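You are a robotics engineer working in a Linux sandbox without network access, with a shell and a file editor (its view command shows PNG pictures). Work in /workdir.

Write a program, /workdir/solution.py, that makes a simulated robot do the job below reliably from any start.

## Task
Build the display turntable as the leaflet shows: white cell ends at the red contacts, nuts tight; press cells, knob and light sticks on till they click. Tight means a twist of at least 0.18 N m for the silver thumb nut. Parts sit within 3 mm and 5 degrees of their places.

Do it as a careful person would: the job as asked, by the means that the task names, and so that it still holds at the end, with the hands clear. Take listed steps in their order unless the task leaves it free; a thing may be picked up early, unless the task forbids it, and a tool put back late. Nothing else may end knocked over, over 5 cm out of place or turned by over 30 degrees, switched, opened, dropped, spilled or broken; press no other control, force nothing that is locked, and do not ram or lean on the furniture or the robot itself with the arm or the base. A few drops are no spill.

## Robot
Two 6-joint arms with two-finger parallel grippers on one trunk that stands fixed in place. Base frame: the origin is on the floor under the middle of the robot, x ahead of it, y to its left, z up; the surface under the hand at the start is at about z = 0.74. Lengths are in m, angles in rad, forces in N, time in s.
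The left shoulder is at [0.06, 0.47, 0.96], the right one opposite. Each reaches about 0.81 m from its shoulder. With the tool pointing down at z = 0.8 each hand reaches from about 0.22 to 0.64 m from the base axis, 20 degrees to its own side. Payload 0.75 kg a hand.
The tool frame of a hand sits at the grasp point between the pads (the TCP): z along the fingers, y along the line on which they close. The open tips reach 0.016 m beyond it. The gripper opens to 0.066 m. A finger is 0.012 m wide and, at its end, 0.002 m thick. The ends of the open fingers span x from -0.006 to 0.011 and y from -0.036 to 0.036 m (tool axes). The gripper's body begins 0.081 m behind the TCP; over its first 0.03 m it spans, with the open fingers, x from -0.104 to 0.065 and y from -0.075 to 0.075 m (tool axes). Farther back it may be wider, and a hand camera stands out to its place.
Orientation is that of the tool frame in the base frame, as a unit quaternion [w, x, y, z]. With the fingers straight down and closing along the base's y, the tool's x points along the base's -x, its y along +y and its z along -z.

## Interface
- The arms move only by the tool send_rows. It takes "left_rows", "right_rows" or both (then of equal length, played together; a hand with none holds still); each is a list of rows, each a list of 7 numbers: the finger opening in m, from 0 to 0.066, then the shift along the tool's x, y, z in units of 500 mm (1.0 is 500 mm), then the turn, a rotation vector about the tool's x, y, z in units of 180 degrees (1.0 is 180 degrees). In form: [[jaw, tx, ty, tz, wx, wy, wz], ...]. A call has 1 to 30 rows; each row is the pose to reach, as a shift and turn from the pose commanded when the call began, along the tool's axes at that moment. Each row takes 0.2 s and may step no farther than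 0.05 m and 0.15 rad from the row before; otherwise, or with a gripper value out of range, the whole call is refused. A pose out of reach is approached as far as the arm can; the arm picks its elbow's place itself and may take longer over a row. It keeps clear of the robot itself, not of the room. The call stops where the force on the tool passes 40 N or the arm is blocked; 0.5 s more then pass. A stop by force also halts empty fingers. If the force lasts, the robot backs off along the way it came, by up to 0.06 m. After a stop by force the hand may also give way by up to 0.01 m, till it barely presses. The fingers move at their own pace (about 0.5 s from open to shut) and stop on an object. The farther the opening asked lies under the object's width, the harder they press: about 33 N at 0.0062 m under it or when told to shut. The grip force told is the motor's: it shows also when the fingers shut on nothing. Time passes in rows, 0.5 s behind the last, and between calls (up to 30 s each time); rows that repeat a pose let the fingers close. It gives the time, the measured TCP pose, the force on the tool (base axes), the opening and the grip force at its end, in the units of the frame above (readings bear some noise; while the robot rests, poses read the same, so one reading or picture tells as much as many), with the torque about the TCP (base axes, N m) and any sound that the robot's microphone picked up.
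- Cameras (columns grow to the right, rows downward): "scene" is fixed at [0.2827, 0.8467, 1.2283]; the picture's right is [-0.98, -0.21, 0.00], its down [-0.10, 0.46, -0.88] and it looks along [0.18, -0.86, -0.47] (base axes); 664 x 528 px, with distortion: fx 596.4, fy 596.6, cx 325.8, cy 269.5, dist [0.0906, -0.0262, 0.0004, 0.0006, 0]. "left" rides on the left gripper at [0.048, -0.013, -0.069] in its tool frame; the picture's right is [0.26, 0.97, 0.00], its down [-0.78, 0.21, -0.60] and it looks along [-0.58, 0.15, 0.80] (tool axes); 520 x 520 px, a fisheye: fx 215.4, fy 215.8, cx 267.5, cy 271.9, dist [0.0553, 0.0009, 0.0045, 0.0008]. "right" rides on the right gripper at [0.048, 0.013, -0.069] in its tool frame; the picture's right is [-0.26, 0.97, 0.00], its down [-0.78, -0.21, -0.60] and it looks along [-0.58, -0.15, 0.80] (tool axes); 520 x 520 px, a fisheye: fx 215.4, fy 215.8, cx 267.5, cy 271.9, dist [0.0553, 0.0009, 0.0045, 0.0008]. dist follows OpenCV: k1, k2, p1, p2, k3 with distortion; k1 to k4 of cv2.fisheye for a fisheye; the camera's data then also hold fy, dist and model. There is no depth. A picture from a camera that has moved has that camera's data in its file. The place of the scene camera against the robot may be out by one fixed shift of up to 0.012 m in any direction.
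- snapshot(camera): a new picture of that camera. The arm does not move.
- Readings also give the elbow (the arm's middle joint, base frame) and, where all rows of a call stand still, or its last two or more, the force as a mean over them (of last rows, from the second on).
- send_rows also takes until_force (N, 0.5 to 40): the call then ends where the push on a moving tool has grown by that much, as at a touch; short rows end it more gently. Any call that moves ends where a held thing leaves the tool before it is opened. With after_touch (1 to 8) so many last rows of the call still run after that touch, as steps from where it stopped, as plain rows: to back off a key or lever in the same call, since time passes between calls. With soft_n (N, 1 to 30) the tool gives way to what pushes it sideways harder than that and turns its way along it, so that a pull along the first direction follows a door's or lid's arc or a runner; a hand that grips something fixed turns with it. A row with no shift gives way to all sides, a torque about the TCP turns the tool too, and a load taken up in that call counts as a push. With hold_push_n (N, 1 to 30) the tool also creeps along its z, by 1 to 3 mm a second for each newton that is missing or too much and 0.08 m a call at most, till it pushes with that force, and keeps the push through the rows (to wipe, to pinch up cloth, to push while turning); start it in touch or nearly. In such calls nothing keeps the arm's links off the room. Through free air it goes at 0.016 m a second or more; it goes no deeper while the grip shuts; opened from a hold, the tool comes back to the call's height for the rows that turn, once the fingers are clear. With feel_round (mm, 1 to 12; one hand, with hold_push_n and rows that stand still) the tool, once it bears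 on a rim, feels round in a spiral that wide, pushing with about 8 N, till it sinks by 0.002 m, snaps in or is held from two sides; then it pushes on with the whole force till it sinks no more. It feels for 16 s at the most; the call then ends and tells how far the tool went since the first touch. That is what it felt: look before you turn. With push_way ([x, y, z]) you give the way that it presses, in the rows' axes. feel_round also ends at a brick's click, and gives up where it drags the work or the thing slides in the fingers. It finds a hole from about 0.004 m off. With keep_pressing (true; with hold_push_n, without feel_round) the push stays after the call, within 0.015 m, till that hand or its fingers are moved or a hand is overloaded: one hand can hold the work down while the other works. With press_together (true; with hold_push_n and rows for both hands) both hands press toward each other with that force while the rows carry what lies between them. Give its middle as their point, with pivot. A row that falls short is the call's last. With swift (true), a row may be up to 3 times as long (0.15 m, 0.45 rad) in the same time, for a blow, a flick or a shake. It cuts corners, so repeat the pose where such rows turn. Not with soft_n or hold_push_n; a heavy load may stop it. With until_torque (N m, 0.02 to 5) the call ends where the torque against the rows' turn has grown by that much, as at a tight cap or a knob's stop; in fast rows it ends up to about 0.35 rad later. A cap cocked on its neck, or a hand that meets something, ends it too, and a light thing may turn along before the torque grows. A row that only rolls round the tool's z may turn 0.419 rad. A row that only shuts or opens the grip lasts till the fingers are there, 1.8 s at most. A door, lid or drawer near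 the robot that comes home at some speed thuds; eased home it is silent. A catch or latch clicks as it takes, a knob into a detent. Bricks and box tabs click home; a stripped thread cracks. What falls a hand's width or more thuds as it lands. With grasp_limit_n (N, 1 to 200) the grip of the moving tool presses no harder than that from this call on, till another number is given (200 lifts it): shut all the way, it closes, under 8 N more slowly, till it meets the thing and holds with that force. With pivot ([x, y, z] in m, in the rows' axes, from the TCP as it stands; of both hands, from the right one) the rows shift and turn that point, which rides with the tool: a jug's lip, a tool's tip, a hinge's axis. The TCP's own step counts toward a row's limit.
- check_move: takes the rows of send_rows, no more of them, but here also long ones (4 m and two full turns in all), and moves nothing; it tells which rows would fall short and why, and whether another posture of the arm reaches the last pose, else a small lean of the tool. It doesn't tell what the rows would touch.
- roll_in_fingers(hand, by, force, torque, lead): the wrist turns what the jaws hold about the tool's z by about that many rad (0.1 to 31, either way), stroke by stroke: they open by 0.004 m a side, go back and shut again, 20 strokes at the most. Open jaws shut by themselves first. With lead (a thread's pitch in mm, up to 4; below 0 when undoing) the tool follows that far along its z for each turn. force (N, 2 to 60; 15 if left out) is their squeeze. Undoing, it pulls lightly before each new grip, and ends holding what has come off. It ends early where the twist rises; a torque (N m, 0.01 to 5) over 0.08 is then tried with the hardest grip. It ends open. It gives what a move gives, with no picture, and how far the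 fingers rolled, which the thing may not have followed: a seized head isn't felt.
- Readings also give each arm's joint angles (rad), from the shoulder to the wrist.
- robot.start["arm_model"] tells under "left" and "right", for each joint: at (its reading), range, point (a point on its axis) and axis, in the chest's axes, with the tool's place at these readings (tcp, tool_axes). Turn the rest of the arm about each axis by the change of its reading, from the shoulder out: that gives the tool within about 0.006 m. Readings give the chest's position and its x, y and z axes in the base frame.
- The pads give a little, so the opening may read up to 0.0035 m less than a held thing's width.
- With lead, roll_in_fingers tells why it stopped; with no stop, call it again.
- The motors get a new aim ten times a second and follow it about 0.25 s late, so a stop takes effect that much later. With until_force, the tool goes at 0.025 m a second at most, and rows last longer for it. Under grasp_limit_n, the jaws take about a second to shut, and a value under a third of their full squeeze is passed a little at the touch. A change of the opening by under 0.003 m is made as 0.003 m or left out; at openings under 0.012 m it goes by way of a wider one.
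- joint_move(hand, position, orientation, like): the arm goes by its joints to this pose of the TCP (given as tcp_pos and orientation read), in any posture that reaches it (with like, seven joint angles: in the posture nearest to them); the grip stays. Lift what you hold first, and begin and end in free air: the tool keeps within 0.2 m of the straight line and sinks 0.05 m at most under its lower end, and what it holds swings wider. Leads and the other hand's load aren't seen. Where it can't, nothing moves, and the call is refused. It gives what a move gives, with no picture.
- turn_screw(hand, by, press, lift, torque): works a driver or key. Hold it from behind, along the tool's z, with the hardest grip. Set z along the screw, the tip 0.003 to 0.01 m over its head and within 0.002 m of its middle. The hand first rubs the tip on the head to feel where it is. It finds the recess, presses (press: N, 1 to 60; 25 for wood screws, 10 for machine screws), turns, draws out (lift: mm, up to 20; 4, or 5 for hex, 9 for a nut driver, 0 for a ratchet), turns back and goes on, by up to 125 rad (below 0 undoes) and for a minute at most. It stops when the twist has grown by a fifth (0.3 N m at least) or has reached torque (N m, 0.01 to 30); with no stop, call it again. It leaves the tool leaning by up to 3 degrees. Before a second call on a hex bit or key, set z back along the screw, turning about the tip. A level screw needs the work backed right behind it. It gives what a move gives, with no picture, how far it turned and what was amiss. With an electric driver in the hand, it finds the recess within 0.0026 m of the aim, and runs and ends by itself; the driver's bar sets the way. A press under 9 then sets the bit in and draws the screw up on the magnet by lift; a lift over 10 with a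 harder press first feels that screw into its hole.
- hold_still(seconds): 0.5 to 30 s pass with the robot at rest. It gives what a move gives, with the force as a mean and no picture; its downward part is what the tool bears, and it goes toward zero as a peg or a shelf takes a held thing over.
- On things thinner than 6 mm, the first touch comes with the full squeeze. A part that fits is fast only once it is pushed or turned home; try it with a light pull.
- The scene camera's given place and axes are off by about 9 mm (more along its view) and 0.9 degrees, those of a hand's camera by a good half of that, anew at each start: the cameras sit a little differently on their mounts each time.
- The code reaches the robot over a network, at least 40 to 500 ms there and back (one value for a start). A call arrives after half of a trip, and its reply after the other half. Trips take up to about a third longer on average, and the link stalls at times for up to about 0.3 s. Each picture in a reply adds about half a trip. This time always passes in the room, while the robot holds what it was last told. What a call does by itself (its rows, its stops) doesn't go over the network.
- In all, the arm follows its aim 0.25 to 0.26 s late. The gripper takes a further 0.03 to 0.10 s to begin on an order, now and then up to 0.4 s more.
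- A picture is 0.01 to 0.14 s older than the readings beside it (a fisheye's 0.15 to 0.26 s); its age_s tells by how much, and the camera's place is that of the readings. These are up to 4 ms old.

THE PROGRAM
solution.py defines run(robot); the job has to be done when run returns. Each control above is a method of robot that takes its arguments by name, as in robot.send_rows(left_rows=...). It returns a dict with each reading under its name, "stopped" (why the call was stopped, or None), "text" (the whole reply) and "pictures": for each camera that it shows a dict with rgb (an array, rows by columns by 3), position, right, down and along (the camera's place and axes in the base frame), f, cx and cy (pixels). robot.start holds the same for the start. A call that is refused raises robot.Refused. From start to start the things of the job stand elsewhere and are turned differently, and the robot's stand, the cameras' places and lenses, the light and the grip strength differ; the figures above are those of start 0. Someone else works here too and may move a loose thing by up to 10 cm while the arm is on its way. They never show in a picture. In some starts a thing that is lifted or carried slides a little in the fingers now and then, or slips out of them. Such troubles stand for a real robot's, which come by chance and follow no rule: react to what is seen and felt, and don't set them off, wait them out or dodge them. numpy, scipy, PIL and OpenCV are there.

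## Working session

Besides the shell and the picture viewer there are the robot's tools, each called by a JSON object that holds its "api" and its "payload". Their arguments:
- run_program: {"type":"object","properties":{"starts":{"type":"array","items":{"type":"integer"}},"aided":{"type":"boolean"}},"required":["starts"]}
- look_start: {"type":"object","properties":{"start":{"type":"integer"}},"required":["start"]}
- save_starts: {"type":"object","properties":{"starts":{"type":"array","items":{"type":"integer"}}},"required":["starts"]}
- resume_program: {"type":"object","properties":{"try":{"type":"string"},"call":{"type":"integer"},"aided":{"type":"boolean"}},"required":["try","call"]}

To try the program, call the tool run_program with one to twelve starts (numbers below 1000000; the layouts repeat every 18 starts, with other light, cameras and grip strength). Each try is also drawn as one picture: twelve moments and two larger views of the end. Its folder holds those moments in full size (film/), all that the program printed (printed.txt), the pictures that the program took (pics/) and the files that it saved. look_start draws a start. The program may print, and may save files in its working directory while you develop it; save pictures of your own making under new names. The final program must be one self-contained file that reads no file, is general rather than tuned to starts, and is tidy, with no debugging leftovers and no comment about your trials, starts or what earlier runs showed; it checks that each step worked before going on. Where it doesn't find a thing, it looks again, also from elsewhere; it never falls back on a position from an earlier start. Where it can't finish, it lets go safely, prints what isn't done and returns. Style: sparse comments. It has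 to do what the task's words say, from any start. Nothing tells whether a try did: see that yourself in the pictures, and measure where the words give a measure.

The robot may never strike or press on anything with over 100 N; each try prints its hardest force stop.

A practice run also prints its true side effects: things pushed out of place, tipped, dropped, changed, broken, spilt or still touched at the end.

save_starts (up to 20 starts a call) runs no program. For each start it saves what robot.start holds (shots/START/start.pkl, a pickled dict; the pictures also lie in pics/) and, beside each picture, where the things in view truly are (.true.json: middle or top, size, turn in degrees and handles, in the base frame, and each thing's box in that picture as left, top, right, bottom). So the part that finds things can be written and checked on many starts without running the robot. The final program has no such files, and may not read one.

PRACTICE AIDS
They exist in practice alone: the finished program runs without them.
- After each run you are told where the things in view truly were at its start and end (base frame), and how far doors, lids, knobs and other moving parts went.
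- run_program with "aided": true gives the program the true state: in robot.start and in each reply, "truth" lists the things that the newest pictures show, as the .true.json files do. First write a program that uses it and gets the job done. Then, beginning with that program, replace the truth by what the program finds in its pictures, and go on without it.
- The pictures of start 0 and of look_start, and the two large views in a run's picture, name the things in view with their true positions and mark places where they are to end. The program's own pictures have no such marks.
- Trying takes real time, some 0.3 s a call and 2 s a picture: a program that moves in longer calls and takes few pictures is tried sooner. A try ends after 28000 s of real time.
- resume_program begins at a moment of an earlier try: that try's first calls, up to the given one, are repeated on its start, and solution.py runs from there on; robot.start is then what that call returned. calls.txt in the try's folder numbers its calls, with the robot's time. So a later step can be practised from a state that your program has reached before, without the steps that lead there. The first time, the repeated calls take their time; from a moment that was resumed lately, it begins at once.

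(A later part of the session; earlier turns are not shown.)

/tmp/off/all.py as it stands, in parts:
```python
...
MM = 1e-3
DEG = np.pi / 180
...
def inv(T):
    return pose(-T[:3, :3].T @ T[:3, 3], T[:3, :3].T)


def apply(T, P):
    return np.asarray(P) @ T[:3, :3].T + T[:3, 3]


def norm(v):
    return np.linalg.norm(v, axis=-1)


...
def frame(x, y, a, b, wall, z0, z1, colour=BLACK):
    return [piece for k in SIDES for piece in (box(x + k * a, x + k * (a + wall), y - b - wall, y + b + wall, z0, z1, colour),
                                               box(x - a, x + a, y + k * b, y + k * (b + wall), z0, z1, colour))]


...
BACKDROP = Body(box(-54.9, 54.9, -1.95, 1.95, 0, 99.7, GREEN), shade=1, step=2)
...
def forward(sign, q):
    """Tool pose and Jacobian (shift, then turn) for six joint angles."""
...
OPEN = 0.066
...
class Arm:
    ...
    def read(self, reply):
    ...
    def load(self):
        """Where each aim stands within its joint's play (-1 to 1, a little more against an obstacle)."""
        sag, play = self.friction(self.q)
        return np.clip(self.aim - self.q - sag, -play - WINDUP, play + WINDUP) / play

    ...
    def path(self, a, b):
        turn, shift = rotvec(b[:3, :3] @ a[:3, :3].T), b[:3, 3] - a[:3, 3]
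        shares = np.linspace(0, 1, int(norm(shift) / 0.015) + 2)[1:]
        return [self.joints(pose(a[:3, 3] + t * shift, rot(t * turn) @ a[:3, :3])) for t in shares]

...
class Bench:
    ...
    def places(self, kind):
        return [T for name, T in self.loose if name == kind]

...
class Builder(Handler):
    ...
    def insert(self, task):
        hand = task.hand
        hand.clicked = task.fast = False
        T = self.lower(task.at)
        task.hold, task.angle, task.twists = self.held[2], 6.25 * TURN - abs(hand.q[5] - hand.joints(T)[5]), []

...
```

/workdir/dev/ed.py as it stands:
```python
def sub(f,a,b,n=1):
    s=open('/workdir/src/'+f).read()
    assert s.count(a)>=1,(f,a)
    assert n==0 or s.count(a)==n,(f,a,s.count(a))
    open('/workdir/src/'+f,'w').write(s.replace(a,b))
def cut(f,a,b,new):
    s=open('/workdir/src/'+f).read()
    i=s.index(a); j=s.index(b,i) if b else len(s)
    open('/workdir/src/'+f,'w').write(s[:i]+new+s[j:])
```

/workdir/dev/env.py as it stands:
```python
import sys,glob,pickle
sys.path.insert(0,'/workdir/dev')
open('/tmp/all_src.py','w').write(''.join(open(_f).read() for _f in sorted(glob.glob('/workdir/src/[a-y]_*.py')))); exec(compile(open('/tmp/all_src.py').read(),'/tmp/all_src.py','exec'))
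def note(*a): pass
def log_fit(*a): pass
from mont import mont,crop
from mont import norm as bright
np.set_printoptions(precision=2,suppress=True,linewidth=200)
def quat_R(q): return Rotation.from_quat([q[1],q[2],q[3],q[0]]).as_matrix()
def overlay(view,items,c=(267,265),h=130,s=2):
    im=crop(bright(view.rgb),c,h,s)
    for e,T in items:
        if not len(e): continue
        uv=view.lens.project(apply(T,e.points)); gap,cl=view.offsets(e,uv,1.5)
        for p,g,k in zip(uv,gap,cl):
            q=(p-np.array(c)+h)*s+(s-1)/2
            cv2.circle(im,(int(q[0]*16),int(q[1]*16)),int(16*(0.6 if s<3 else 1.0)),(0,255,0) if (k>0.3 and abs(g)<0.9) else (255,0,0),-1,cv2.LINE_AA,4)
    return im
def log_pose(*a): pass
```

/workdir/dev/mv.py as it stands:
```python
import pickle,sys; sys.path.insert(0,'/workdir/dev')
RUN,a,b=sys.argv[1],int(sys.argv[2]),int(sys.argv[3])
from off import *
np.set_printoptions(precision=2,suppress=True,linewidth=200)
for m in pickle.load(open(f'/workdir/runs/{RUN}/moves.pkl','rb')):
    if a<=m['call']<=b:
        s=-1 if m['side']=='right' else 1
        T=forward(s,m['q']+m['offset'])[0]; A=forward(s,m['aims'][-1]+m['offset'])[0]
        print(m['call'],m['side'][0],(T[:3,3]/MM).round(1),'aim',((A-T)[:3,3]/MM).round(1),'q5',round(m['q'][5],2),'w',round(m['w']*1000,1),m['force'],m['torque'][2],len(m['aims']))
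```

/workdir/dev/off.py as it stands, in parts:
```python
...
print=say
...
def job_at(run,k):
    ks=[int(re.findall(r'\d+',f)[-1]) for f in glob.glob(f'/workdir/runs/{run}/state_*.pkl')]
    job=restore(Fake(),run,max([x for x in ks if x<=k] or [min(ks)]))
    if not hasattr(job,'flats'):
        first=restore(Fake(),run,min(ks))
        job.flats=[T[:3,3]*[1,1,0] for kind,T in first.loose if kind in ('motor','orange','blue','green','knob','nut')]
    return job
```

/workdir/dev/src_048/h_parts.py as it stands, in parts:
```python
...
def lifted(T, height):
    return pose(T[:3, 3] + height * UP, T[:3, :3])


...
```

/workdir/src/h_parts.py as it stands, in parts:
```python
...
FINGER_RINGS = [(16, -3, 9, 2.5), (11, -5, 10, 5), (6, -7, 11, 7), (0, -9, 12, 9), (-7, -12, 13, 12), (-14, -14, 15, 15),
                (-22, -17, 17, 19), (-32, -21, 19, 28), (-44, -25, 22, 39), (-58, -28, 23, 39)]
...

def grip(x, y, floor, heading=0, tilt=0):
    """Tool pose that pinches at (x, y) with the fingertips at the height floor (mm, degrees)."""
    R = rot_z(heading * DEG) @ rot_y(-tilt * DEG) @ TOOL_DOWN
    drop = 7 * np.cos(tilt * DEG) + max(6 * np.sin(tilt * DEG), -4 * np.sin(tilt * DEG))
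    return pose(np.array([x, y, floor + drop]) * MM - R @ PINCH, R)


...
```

View /workdir/runs/054_start62/film.png

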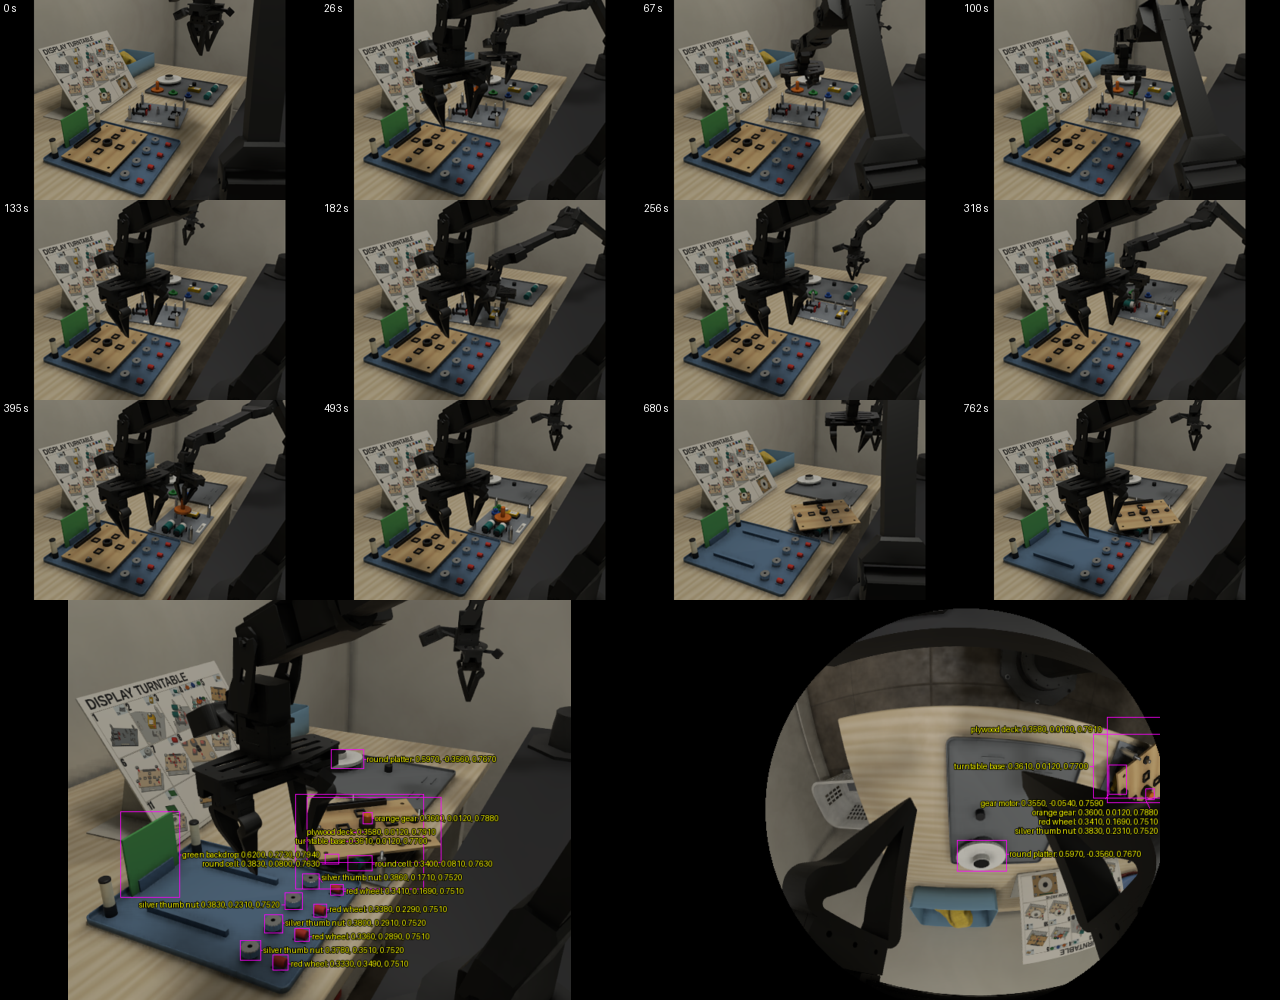

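```bash
cd /workdir; python3 dev/mv.py 054_start55 1023 1032 | cut -c1-130; python3 dev/mv.py 054_start55 1046 1052 | cut -c1-130; echo; sed -n '/done 18/,$p' runs/053_start45/notes.txt | head -12| cut -c1-130;  python3 dev/mv.py 053_start45 970 978 | cut -c1-130; echo;  sed -n '/done 17/,$p' runs/053_start47/notes.txt | head -8| cut -c1-130; python3 dev/mv.py 053_start47 896 905 | cut -c1-130; sed -n 100,190p src/h_parts.py; cat dev/x12.py
```

```text
1023 l [658.6 401.7 884. ] aim [ 2.5 -1.8  6.9] q5 -1.51 w 66.0 [-4.1  0.2  1. ] 0.07 25
1026 l [658.5 400.3 882.9] aim [ 2.6 -0.4  8. ] q5 -1.51 w 37.0 [-4.   0.3  1.3] 0.07 2
1027 l [663.1 399.6 836.4] aim [ 2.2  2.8 14.6] q5 -1.5 w 37.0 [ 7.6 -1.8  0.6] 0.05 6
1028 l [664.5 400.8 843.7] aim [ 4.3  3.1 25. ] q5 -1.5 w 37.0 [15.  -1.5 -1.4] 0.06 4
1029 l [662.4 401.1 851.5] aim [ 4.7  3.4 21.1] q5 -1.5 w 37.0 [-5.2  0.4 -1.1] 0.0 2
1030 l [666.3 402.6 851.3] aim [ 3.1  2.  21.6] q5 -1.51 w 37.0 [12.5 -1.7 -0.6] 0.05 3
1031 l [668.5 402.1 860.6] aim [2.7 0.1 9.9] q5 -1.51 w 37.0 [-11.8   0.9   0.2] -0.05 1
1032 l [670.3 402.9 846.7] aim [ 3.8 -0.6 20.6] q5 -1.51 w 37.0 [12.4 -1.  -1. ] 0.06 2
1046 l [660.6 399.9 874.7] aim [ 2.1  2.8 20.2] q5 -1.48 w 37.0 [10.5 -0.6  0.2] 0.07 2
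1047 l [663.1 402.8 828.2] aim [ 4.1  1.6 24.9] q5 -1.5 w 37.0 [15.7 -1.4 -2. ] 0.04 4
1048 l [666.9 400.9 847.5] aim [ 3.4  2.2 25.6] q5 -1.51 w 37.0 [15.6 -1.3 -1.9] 0.05 6
1049 l [667.8 402.5 848.7] aim [ 2.7  2.4 24.2] q5 -1.51 w 37.0 [ 9.5 -1.6 -1.3] 0.12 2
1050 l [665.7 402.3 847.4] aim [ 4.7  1.4 25.6] q5 -1.51 w 37.0 [15.2 -1.8 -1. ] 0.07 3
1051 l [665.7 401.9 851.9] aim [ 4.7  1.8 21.1] q5 -1.51 w 2.9 [10.2 -1.3  0.2] 0.01 2
1052 l [664.1 403.3 883.3] aim [ 3.2  2.1 27.1] q5 -1.49 w 2.9 [-1.9  0.1 -1.8] -0.09 4

== 969 t=1600 done 18
972@1607 pick backdrop 0.896 103 [2.4 -0.2 -0.4] lean 0.0316 skew 0 left
977@1614   gripped [3.2 -0.1 6.5] 36.9
983@1621   prop [-0.4 3.8 2.1] [0.3 -0.0 12.7] [-0.1 0.5 11.1] [-0.3 2.7 11.8]
989@1629 found backdrop 1.26@619,363,744
989@1629 ADOPT backdrop [618.9 363.2 793.7] tilt 0.0681 true off [-4.1 -1.8 -0.3] tilt 0
992@1636 pick backdrop 0.897 71 [0.2 -0.5 -0.3] lean 0.0681 skew 0 left
997@1643   gripped [4.4 0.2 6.6] 36.9
1003@1650   prop [-1.0 3.5 3.6] [-0.7 -0.5 13.0] [-0.4 -0.2 12.7] [-0.8 1.4 11.5]
1009@1658 found backdrop 1.22@619,363,744
1009@1658 ADOPT backdrop [619.0 363.3 793.8] tilt 0.0663 true off [-4.0 -1.7 -0.2] tilt 0
1012@1666 pick backdrop 0.958 79 [-0.4 0.0 -0.6] lean 0.0663 skew 0 left
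970 l [618.1 388.9 880.9] aim [1.  0.4 8. ] q5 -1.46 w 66.0 [ 3.7 -0.4  1.6] 0.08 22
973 l [617.7 388.3 879.7] aim [1.5 1.  9.2] q5 -1.46 w 36.9 [ 4.2 -0.9  1.4] 0.04 2
974 l [619.8 386.2 846.9] aim [-0.3 -0.5  5.1] q5 -1.46 w 36.9 [2.5 0.  2. ] -0.04 5
975 l [619.3 386.1 842.3] aim [ 4.2  2.8 22.2] q5 -1.46 w 36.9 [13.6 -3.  -2.4] 0.03 2
976 l [615.6 387.2 843.5] aim [ 6.6  3.6 25.1] q5 -1.46 w 36.9 [ 3.4 -0.2 -2.7] 0.05 2
977 l [621.5 387.8 851.8] aim [ 6.4  3.1 22.9] q5 -1.46 w 36.9 [-3.3  0.  -2.2] 0.0 2
978 l [621.6 388.  853. ] aim [ 4.9 -0.9 15.5] q5 -1.46 w 36.9 [-5.4  2.2 -1. ] -0.05 1

== 895 t=1427 done 17
898@1433 pick light stick 0.892 104 [-0.3 -0.5 -0.3] lean 12.1 skew 0 left
903@1443   gripped [6.1 -3.0 20.1] 28.2
910@1450   suspect stick [571.0 114.0 773.8] 11 1
916@1458 found stick 0.94@572,113,742 -0.58@547,112,754
916@1458 ADOPT stick [572.1 113.6 773.4] tilt 0.32
919@1470 pick light stick 0.742 114 [-0.8 1.0 0.8] lean 20 skew 0 left
925@1477   gripped [-1.0 -0.4 0.8] 14.5
896 l [575.5 117.  823.4] aim [ 0.4 -3.2  6.7] q5 -0.14 w 65.8 [ 1.3 -2.1  2.4] 0.0 19
899 l [574.4 117.8 819.1] aim [ 1.5 -4.  11. ] q5 -0.14 w 27.9 [-6.7  4.3  1.1] -0.02 2
900 l [579.4 110.6 806. ] aim [ -6.7  -0.7 -13.1] q5 -0.16 w 27.9 [ 4.2 -1.6 12.8] -0.1 5
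901 l [579.1 110.6 805.5] aim [ -7.1  -2.2 -11.9] q5 -0.15 w 28.1 [-4.2  3.6 12.5] -0.05 7
902 l [578.5 111.  805.1] aim [-10.1  -1.8 -15.8] q5 -0.15 w 28.2 [11.2 -5.  14.6] -0.17 7
903 l [577.5 111.1 805. ] aim [-11.   -1.5 -17.9] q5 -0.15 w 28.2 [ 2.5 -0.3 14.5] -0.16 7
904 l [578.4 111.  805.3] aim [ 4.5 -3.5 19.9] q5 -0.15 w 27.9 [ 2.8 -1.5  0.2] -0.08 2
905 l [577.4 111.3 804.2] aim [ 5.5 -3.8 20.9] q5 -0.15 w 33.0 [ 4.6 -2.5 -1.4] 0.01 2
def crosswise(kind, z, width, headings=range(0, 360, 12)):
    """A kind of part as it is taken when it has tumbled: across its body at the height z (mm), from any side."""
    part = PARTS[kind]
    return Part(part.name, part.side, SOLIDS.get(part.body, part.body), part.rests, width,
                [pose([0, 0, z * MM], rot_z(a * DEG)) for a in headings])


TUMBLED = {'motor': [crosswise('motor', 7.5, 28, (0, 180)), crosswise('motor', 7.5, 58, (90, 270))],
           'cell': [crosswise('cell', z, 25) for z in (0, -15, 15)],
           'orange': [crosswise('orange', 26, 16), crosswise('orange', 3.5, 59)],
           'blue': [crosswise('blue', 3.5, 30), crosswise('blue', 14, 16)],
           'green': [crosswise('green', 3.5, 42), crosswise('green', 14, 16)],
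           'nut': [crosswise('nut', 11, 25)], 'wheel': [crosswise('wheel', z, 14) for z in (-3, 3)], 'knob': [crosswise('knob', 8, 20)],
           'stick': [crosswise('stick', z, 16) for z in (32, 48)]}


def span(hand, T):
    return norm((T[:3, 3] - shoulder(hand.sign))[:2])


def strain(hand, T, rise):
    """How awkward it is for the arm to stand at T and to rise from there; infinite if it cannot."""
    low, high = inverse(hand.sign, T), inverse(hand.sign, lifted(T, rise))
    if low is None or high is None or min(low[2], high[2]) < 0.4 or wrist(T)[0] < TRUNK_X:
        return np.inf
    if np.any(low < JOINT_LOW + 0.12) or np.any(low > JOINT_HIGH - 0.12):
        return np.inf
    lean = np.arccos(min(-T[2, 2], 1))
    return (lean / 0.4) ** 2 + (low[5] / 2.8) ** 2 + (max(0.95 - min(low[2], high[2]), 0) / 0.35) ** 2


def clearance(T, points, scene):
    points = apply(T, points)
    return min([points[:, 2].min() - TABLE_Z] + [body.distance(apply(inv(at), points)) for body, at in scene
                                                 if norm(at[:3, 3] - T[:3, 3]) < 0.26])


def crowding(T, points, scene):
    room = clearance(T, points, scene)
    return np.inf if room < 0.5 * MM else (max(6 * MM - room, 0) / (3 * MM)) ** 2


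def leaning(side, tilt):
    """Tool orientation that closes along side, with the fingers tilted out of their steepest way down."""
    down = unit(side * side[2] - UP)
    return np.array([np.cross(side, down), side, down]).T @ rot_y(-tilt)


def headroom(T):
    """How far the tool at T could sink before its palm met the low fittings of a tray."""
    return apply(T, PALM)[:, 2].min() - TABLE_Z - 0.019


def landings(part, hold):
    """Costs and tool poses of putting a held part down on a tray's floor over the origin."""
    tips = np.array([(x, 0, z) for z, *xs, _ in FINGER_RINGS for x in xs]) * MM
    for tilt in LEANS:
        T = pose(R=leaning(np.array([0, 1, 0]), tilt)) @ inv(hold)
        T = pose([*-apply(T, part.body.middle)[:2], TRAY_Z + 1.5 * MM - apply(T, part.body.rim)[:, 2].min()]) @ T
        drop = max(0, TRAY_Z + 2 * MM - apply(T @ hold, tips)[:, 2].min(), -headroom(T @ hold))
        yield (part.tilt(T) / (0.1 if part.tall else 0.3)) ** 2 + (drop / (4 * MM)) ** 2 + 2 * tilt ** 2, lifted(T @ hold, drop)


def cheapest(options, surcharge):
    """Of options that begin with their cost, the cheapest once the surcharge is added, or None."""
    least, best = np.inf, None
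    for option in sorted(options, key=lambda option: option[0]):
        if option[0] < least and (cost := option[0] + surcharge(*option[1:])) < least:
            least, best = cost, option[1:]
    return least, best


def best_twin(hand, part, T, hold, scene, rise, jaw):
    """Cost and pose of the twin of T that the hand takes best with this hold. The backdrop is given a wide berth."""
    points = gripper_points(jaw)
    swept = np.vstack([points, gripper_points(OPEN) - 0.035 * UP])

    def hindrance(twin):
        gaps = [body.distance(apply(inv(at) @ twin @ hold, swept)) for body, at in scene if body is BACKDROP and body is not part.body]
        return crowding(twin @ hold, points, scene) + sum((max(0.016 - gap, 0) / 0.012) ** 2 for gap in gaps)

    cost, best = cheapest([(strain(hand, T @ twin @ hold, rise), T @ twin) for twin in part.twins], hindrance)
    return cost, best and best[0]


def verdict(job):
    seen = {}
    for hand in job.hands.values():
        if job.rig.T is not None and not job.held:
            job.watch(hand, job.rig.T[:3, 3] + 0.05 * UP, 0.3); seen[hand.side] = PROXY[0].truth
    job.park(*job.hands.values())
    print('built', len(job.rig.built), 'backdrop', [t['tilt'] for tr in seen.values() for t in tr if 'backdrop' in t['name']])


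def main(robot):
    """goes on from a checkpoint for some steps"""
    folder, call, upto = open('/workdir/dev/resume.txt').read().split()
    job = restore(robot, folder, int(call))
    del STEPS[99:]
    for step in STEPS[len(job.rig.built):int(upto)]:
        task = Task(*step)
        job.persist(lambda: job.install(task), task)
        checkpoint(job, f'done {len(job.rig.built) - 1}')
    verdict(job)
```

```bash
cd /workdir; ls runs/053_start47/pics | grep -v json | awk -F_ '$1>=895 && $1<=920' | head; ls runs/053_start47/film; cat dev/lv.py | head -30
```

```text
901_right.png
910_right.png
00_0s.png
01_50s.png
02_99s.png
03_175s.png
04_258s.png
05_398s.png
06_551s.png
07_797s.png
08_933s.png
09_1151s.png
10_1353s.png
11_1617s.png
"""lv.py run call [call...] : overlays of the fits logged for these snapshot calls -> dev/m1.png"""
from env import *
import sys
def load(run):
    return pickle.load(open(glob.glob(f'/workdir/runs/{run}*/log.pkl')[0],'rb'))
def getview(v):
    pic=dict(v['pic']); pic['rgb']=cv2.imdecode(pic['rgb'],1)
    return View(pic,finger_blockers(v['mount'],v['w']))
def show(run,calls,h=170,s=1.6,cols=3,out='/workdir/dev/m1.png',c=(267,272),bare=False):
    LOG,V=load(run); ims=[];labs=[]
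    for k in calls:
        k=max(x for x in V if x<=k); v=V[k]; view=getview(v); items=[]; lab=f'{k}'
        last={}
        for l in LOG:
            if l['call']==k: last[(l['name'],tuple((l['T'][:2,3]*40).round()))]=l
        for l in last.values():
            back=inv(v['cam'])
            oth=[(TABLE,back@TABLE_TOP)]+[(globals()[n],back@at) for n,at in l['others'] if n!='?']
            if l['name']!='?': items.append((view.edges(globals()[l['name']],l['seen'],oth),l['seen'])); lab+=f" {l['name'][:5]} {l['score']:.2f}"
        ims.append(overlay(view,[] if bare else items,c,h,s)); labs.append(lab)
    mont(ims,out,min(cols,len(ims)),labs)
if __name__=='__main__':
    a=[x for x in sys.argv[2:] if '=' not in x]; kw={x.split('=')[0]:eval(x.split('=')[1]) for x in sys.argv[2:] if '=' in x}
    show(sys.argv[1],[int(x) for x in a],**kw)
```

```bash
cd /workdir/dev; python3 lv.py 053_start47 898 910 916 919 h=255 s=1.0 cols=2 bare=True
```

```text
(no output)
```

View /workdir/dev/m1.png

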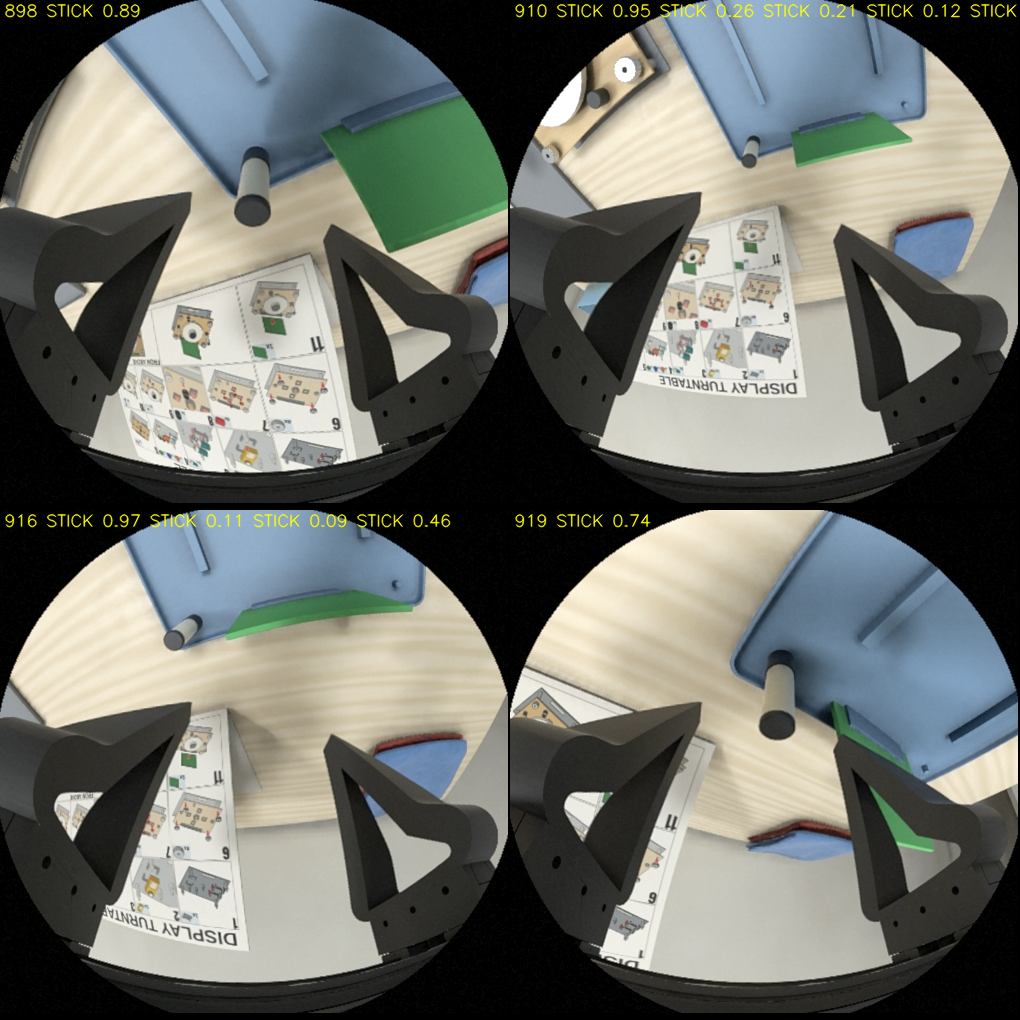

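```bash
cd /workdir; sed -n 1,165p src/b_models.py | cut -c1-190; cat dev/off.py
```

```text
# ---------------------------------------------------------------- the kit (mm)

FLOOR = np.array([0.3, 0.28, 0.26])


def box(x0, x1, y0, y1, z0, z1, colour):
    return [min(x0, x1), min(y0, y1), z0, max(x0, x1), max(y0, y1), z1, 0, *colour]


def rod(x, y, r, z0, z1, colour):
    return [x - r, y - r, z0, x + r, y + r, z1, 1, *colour]


class Body:
    """Boxes and upright cylinders. Those given as vague hide what lies behind them, but show no edges."""

    def __init__(self, *pieces, vague=(), shade=0.55, step=3.0):
        a, self.sharp = np.array([*pieces, *vague], float), len(pieces)
        self.lo, self.hi, self.round, self.colour = a[:, :3] * MM, a[:, 3:6] * MM, a[:, 6] > 0, a[:, 7:]
        self.shade, self.step, self.marks = shade, step * MM, None
        self.middle, self.size = self.corners().mean(0), norm(np.ptp(self.corners(), axis=0)) / 2

    def cast(self, origin, rays):
        """Distance and colour of what each ray hits."""
        rays = np.where(np.abs(rays) < 1e-9, 1e-9, rays).astype(np.float32)
        lo, hi = (self.lo - origin).astype(np.float32), (self.hi - origin).astype(np.float32)
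        near, far = [], []
        for k in range(3):
            a, b = lo[:, k] / rays[:, [k]], hi[:, k] / rays[:, [k]]
            near.append(np.minimum(a, b))
            far.append(np.maximum(a, b))
        enter, leave = np.maximum(near[0], near[1]), np.minimum(far[0], far[1])
        middle, radius = (lo + hi)[self.round, :2] / 2, (hi - lo)[self.round, 0] / 2
        flat = (rays[:, :2] ** 2).sum(1, keepdims=True)
        t = rays[:, :2] @ middle.T / flat
        half = t * t - ((middle ** 2).sum(1) - radius ** 2) / flat
        half = np.where(half > 0, np.sqrt(np.abs(half)), -1)
        enter[:, self.round], leave[:, self.round] = t - half, t + half
        first = np.maximum(enter, near[2])
        first[(first > np.minimum(leave, far[2])) | (first < 0)] = 9
        hit = np.arange(len(rays)), first.argmin(1)
        return first[hit], self.colour[hit[1]] * np.where(near[2][hit] > enter[hit], 1, self.shade)[:, None]

    def distance(self, points):
        """Roughly how far the nearest of the points is from the body."""
        offset, half = points[:, None] - (self.lo + self.hi) / 2, (self.hi - self.lo) / 2
        gap = np.abs(offset) - half
        flat = np.where(self.round, norm(offset[..., :2]) - half[:, 0], gap[..., :2].max(-1))
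        return np.maximum(flat, gap[..., 2]).min()

    def pieces(self, shift):
        """Its sharp and its vague pieces, shifted."""
        return np.split(np.c_[(self.lo + shift) / MM, (self.hi + shift) / MM, self.round, self.colour], [self.sharp])

    def corners(self):
        lo, hi = self.lo.min(0), self.hi.max(0)
        return np.array([(x, y, z) for x in (lo[0], hi[0]) for y in (lo[1], hi[1]) for z in (lo[2], hi[2])])

    def ticks(self, length):
        n = int(np.clip(length / self.step, 1, 12 + length / self.step / 2))
        return (np.arange(n) + 0.5) / n

    def fixed_marks(self):
        marks = []
        for i, size in enumerate(self.hi - self.lo):
            levels = (0, 1) if size[2] > 0.5 * MM else (1,)
            if self.round[i]:
                for a in self.ticks(max(np.pi * size[0], 14 * self.step)) * 2 * np.pi:
                    c, s = np.cos(a), np.sin(a)
                    marks += [[i, 0.5 + c / 2, 0.5 + s / 2, z, -s, c, 0] for z in levels]
                continue
            for t in self.ticks(size[0]):
                marks += [[i, t, y, z, 1, 0, 0] for y in (0, 1) for z in levels]
            for t in self.ticks(size[1]):
                marks += [[i, x, t, z, 0, 1, 0] for x in (0, 1) for z in levels]
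            for t in self.ticks(size[2]) if size[2] > 4 * MM else ():
                marks += [[i, x, y, t, 0, 0, 1] for x in (0, 1) for y in (0, 1)]
        return marks

    @cached_property
    def centroid(self):
        volumes = np.prod(self.hi - self.lo, axis=1)
        return volumes @ (self.lo + self.hi) / 2 / volumes.sum()

    @cached_property
    def rim(self):
        return self.outline(np.ones(3))[0]

    def outline(self, eye):
        """Points and tangents of all edges, and of the cylinders' silhouettes as seen from eye."""
        if self.marks is None:
            self.marks = np.array(self.fixed_marks())
        size, marks = self.hi - self.lo, [self.marks]
        for i in np.flatnonzero(self.round & (size[:, 2] > 2 * MM)):
            to_eye = (eye - self.lo[i] - size[i] / 2)[:2]
            spread = np.arccos(min(size[i, 0] / 2 / norm(to_eye), 1))
            for a in np.arctan2(to_eye[1], to_eye[0]) + np.array([-spread, spread]):
                marks.append([[i, 0.5 + np.cos(a) / 2, 0.5 + np.sin(a) / 2, t, 0, 0, 1] for t in self.ticks(size[i, 2])])
        marks = np.vstack(marks)
        marks = marks[marks[:, 0] < self.sharp]
        i = marks[:, 0].astype(int)
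        return self.lo[i] + size[i] * marks[:, 1:4], marks[:, 4:]


WOOD, PLY, PLATE, STEEL = (0.8, 0.72, 0.56), (0.76, 0.61, 0.39), (0.48, 0.49, 0.51), (0.48, 0.48, 0.48)
BLACK, WHITE, RED, HOLE = (0.14, 0.14, 0.14), (0.9, 0.9, 0.86), (0.68, 0.21, 0.17), (0.12, 0.09, 0.06)
YELLOW, TEAL, BLUE, GREEN = (0.81, 0.66, 0.22), (0.16, 0.42, 0.39), (0.23, 0.33, 0.58), (0.21, 0.48, 0.23)
ORANGE, CREAM, SILVER = (0.9, 0.45, 0.14), (0.8, 0.77, 0.62), (0.65, 0.64, 0.6)
GREY, SLATE, GLOSS = (0.42, 0.42, 0.41), (0.33, 0.42, 0.5), (0.2, 0.2, 0.2)

SIDES = (-1, 1)
POSTS = [(90 * i, 68 * j) for i in SIDES for j in SIDES]
PINS = {'orange': (0, 0), 'blue': (22.5, 39), 'green': (58.4, 42.8)}
CRADLE, BEDS = (67.25, -4.3), [(-68, 22), (-68, -22)]
POCKETS, PEGS, SHAFT, SLOT = [(44, 0), (0, 44), (-44, 0), (0, -44)], [(-88, 0), (88, 0)], (40, -70), (0, 74.5)


def frame(x, y, a, b, wall, z0, z1, colour=BLACK):
    return [piece for k in SIDES for piece in (box(x + k * a, x + k * (a + wall), y - b - wall, y + b + wall, z0, z1, colour),
                                               box(x - a, x + a, y + k * b, y + k * (b + wall), z0, z1, colour))]


def tray(colour):
    return Body(box(-163.7, 163.7, -128.7, 128.7, 0, 4, colour), *frame(0, 0, 163.7, 128.7, 2.6, 0, 11.5, colour), shade=0.7, step=5)


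def cradle(x, y):
    ends = [box(x - 17.6, x + 17.6, y + 30 * j, y + 32.6 * j, 5, 12.5, BLACK) for j in SIDES]
    return ends + [box(x + 15 * i, x + 17.6 * i, y + 12.4 * j, y + 30 * j, 5, 12.5, BLACK) for i in SIDES for j in SIDES]


def cell_holder(x, y):
    contacts = [box(x + 26.1 * i, x + 29.6 * i, y - 7.5, y + 7.5, 5, 26.8, RED if i > 0 else BLACK) for i in SIDES]
    clips = [box(x + 16.3 * i, x + 21.8 * i, y + 13.45 * j, y + 16 * j, 5, 22, BLACK) for i in SIDES for j in SIDES]
    return [box(x - 22, x + 22, y - 7, y + 7, 5, 9.2, BLACK), *contacts, *clips]


def idler(radius, colour):
    return Body(rod(0, 0, radius, 0, 7, colour), rod(0, 0, 7.9, 7, 19.8, colour), rod(0, 0, 3.25, -0.05, 19.85, BLACK), step=2)


TABLE = Body(box(-2000, 2000, -2000, 2000, -20, 0, WOOD))
LEFT_TRAY, RIGHT_TRAY = tray(SLATE), tray(GREY)
BASE = Body(box(-105, 105, -85, 85, 0, 5, PLATE), box(-35, 35, -79, -65, 5, 5.2, WHITE),
            *[rod(*at, *size, STEEL) for at in POSTS for size in ((6.9, 5, 45), (2.85, 45, 59))],
            *[rod(*at, *size, STEEL) for at in PINS.values() for size in ((5.9, 5, 23), (2.85, 23, 39))],
            *cradle(*CRADLE), *cell_holder(*BEDS[0]), *cell_holder(*BEDS[1]))
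DECK = Body(box(-105, 105, -85, 85, 0, 5, PLY), rod(0, 0, 14.9, 5, 15.7, BLACK), *frame(*SLOT, 56.2, 2.7, 2.85, 5, 14.5),
            *[rod(*at, 3.6, 5, 5.05, HOLE) for at in POSTS],
            *[piece for x, y in POCKETS for piece in frame(x, y, *((8.7, 7.45) if x else (7.45, 8.7)), 2.85, 5, 9.5)],
            *[rod(*at, 8.8, 5, 8.1, BLACK) for at in PEGS], rod(*SHAFT, 7, 5, 7.8, STEEL), rod(*SHAFT, 2.6, 7.8, 17.6, STEEL),
            vague=[rod(*at, 3.55, 8.1, 16, GLOSS) for at in PEGS])
MOTOR = Body(box(-29, 29, -13.9, 13.9, 0, 15, YELLOW), box(-24.4, 2.3, -10.3, 10.3, 15, 15.1, WHITE),
             rod(20.5, 0, 7.9, 15, 24.8, WHITE), step=2)
CELL = Body(rod(0, 0, 12.5, -24.7, 10.5, TEAL), rod(0, 0, 13.1, 10.5, 24.2, WHITE), shade=0.9, step=2)
ORANGE_GEAR = Body(rod(0, 0, 30.1, 0, 7, ORANGE), rod(0, 0, 7.9, 7, 45, ORANGE), rod(0, 0, 3.25, -0.05, 0, BLACK), shade=1, step=2)
BLUE_GEAR, GREEN_GEAR = idler(15.4, BLUE), idler(21.4, GREEN)
NUT = Body(rod(0, 0, 12.2, 15.8, 16, SILVER), rod(0, 0, 3, 16, 16.05, BLACK), vague=[rod(0, 0, 6, 0, 6, SILVER)], step=2)
WHEEL = Body(rod(0, 0, 6.85, -7.6, 7.6, RED), shade=1, step=1.5)
KNOB = Body(rod(0, 0, 9.95, 0, 15.8, GLOSS), rod(0, 0, 3, -0.05, 0, (0.03, 0.03, 0.03)), shade=0.5, step=2)
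PLATTER = Body(rod(0, 0, 62.8, 0, 6, WHITE), rod(0, 0, 21.7, 6, 23.7, WHITE), rod(0, 0, 19.6, 23.7, 24, GLOSS), shade=1)
STICK = Body(rod(0, 0, 8.8, 0, 18.6, BLACK), rod(0, 0, 7.9, 18.6, 59.4, CREAM), rod(0, 0, 8.15, 59.4, 62.3, BLACK), shade=0.8, step=1.5)
BACKDROP = Body(box(-54.9, 54.9, -1.95, 1.95, 0, 99.7, GREEN), shade=1, step=2)
"""offline job from a checkpoint"""
import os,glob,re,sys
sys.path.insert(0,'/workdir/dev'); os.makedirs('/tmp/off',exist_ok=True); os.chdir('/tmp/off')
open('/tmp/off/all.py','w').write(''.join(open(f).read() for f in sorted(glob.glob('/workdir/src/[a-y]_*.py'))+['/workdir/dev/hooks.py']))
exec(compile(open('/tmp/off/all.py').read(),'/tmp/off/all.py','exec'))
print=say
class Fake:
    start={}; Refused=RuntimeError
def job_at(run,k):
    ks=[int(re.findall(r'\d+',f)[-1]) for f in glob.glob(f'/workdir/runs/{run}/state_*.pkl')]
    job=restore(Fake(),run,max([x for x in ks if x<=k] or [min(ks)]))
    if not hasattr(job,'flats'):
        first=restore(Fake(),run,min(ks))
        job.flats=[T[:3,3]*[1,1,0] for kind,T in first.loose if kind in ('motor','orange','blue','green','knob','nut')]
    return job
```

```bash
cd /workdir; python3 - <<'E'
import sys; sys.path.insert(0,'dev')
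from ed import *
sub('h_parts.py','''def grip(x, y, floor, heading=0, tilt=0):''','''def finger_gap(jaw, points):
    """How far the fingers are from the nearest of these points in the tool's frame."""
    (x, y, z), (levels, *bounds) = points.T / MM, np.array(FINGER_RINGS[::-1]).T
    x0, x1, thick = (np.interp(z, levels, bound) for bound in bounds)
    y = np.abs(y) - jaw / MM / 2
    return norm(np.maximum(np.c_[x0 - x, x - x1, -y, y - thick, z - levels[-1]], 0)).min() * MM


def grip(x, y, floor, heading=0, tilt=0):''')
E
cat > /tmp/sg.py <<'E'
import sys; sys.path.insert(0,'/workdir/dev')
from off import *
for run in sorted(glob.glob('/workdir/runs/05[34]_*')):
    run=run.split('/')[-1]; txt=open(f'/workdir/runs/{run}/notes.txt').read().split('\n')
    M=pickle.load(open(f'/workdir/runs/{run}/moves.pkl','rb')); out=[]
    for i,l in enumerate(txt):
        if 'pick light stick' in l and 'gripped' in txt[i+1]:
            k=int(l.split('@')[0]); k2=int(txt[i+1].split('@')[0]); job=job_at(run,k)
            m=[m for m in M if m['call']<=k2][-1]; T=forward(1,m['q']+m['offset'])[0]
            miss=np.array([float(x) for x in txt[i+1].split('[')[1].split(']')[0].split()])*MM
            T[:3,3]-=miss
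            at=job.places('backdrop')[0]; rim=apply(at,BACKDROP.rim)
            g=[finger_gap(o,apply(inv(lifted(T,h)),rim))/MM for o,h in ((0.028,0),(0.028,0.018),(OPEN,0.035))]
            out.append(f"lean {np.arccos(-T[2,2])/DEG:.0f} gap {g[0]:.0f} {g[1]:.0f} {g[2]:.0f} dz {miss[2]/MM:.0f}")
    print(run,' | '.join(out))
E
python3 /tmp/sg.py
```

```text
053_start37 lean 25 gap 22 23 17 dz 2 | lean 13 gap 19 20 23 dz -3
053_start40 
053_start41 lean 13 gap 19 21 23 dz -0 | lean 33 gap 18 19 8 dz 1
053_start44 lean 26 gap 11 12 8 dz 4 | lean 17 gap 22 23 24 dz 1
053_start45 lean 1 gap 15 19 34 dz -0 | lean 9 gap 16 18 22 dz 2
053_start47 lean 25 gap 24 24 18 dz -2 | lean 15 gap 0 0 2 dz 20 | lean 21 gap 10 10 10 dz 1
053_start49 lean 29 gap 25 25 16 dz -1 | lean 21 gap 10 10 9 dz -1
053_start51 lean 13 gap 20 21 24 dz 2 | lean 29 gap 15 16 8 dz -3
054_start40 lean 5 gap 20 23 35 dz 1 | lean 25 gap 15 15 11 dz -1
054_start54 lean 5 gap 20 23 33 dz -1 | lean 21 gap 14 14 14 dz -2
054_start55 lean 26 gap 22 22 16 dz -1 | lean 13 gap 21 22 25 dz -0
054_start56 lean 1 gap 16 20 33 dz -2 | lean 5 gap 18 22 30 dz -0
054_start57 lean 1 gap 16 20 33 dz -3 | lean 5 gap 18 21 29 dz -0
054_start58 lean 29 gap 17 17 10 dz -1 | lean 13 gap 19 20 23 dz -0
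054_start59 lean 13 gap 20 21 24 dz -2 | lean 34 gap 19 19 8 dz -0
054_start60 lean 2 gap 16 20 34 dz 4 | lean 9 gap 13 15 19 dz -0
054_start61 lean 1 gap 17 21 36 dz -1 | lean 9 gap 15 17 21 dz -3
054_start62 
054_start63 lean 1 gap 15 19 33 dz 1 | lean 9 gap 16 19 23 dz 1
054_start64 lean 29 gap 21 21 13 dz 2 | lean 5 gap 17 20 30 dz -2
```

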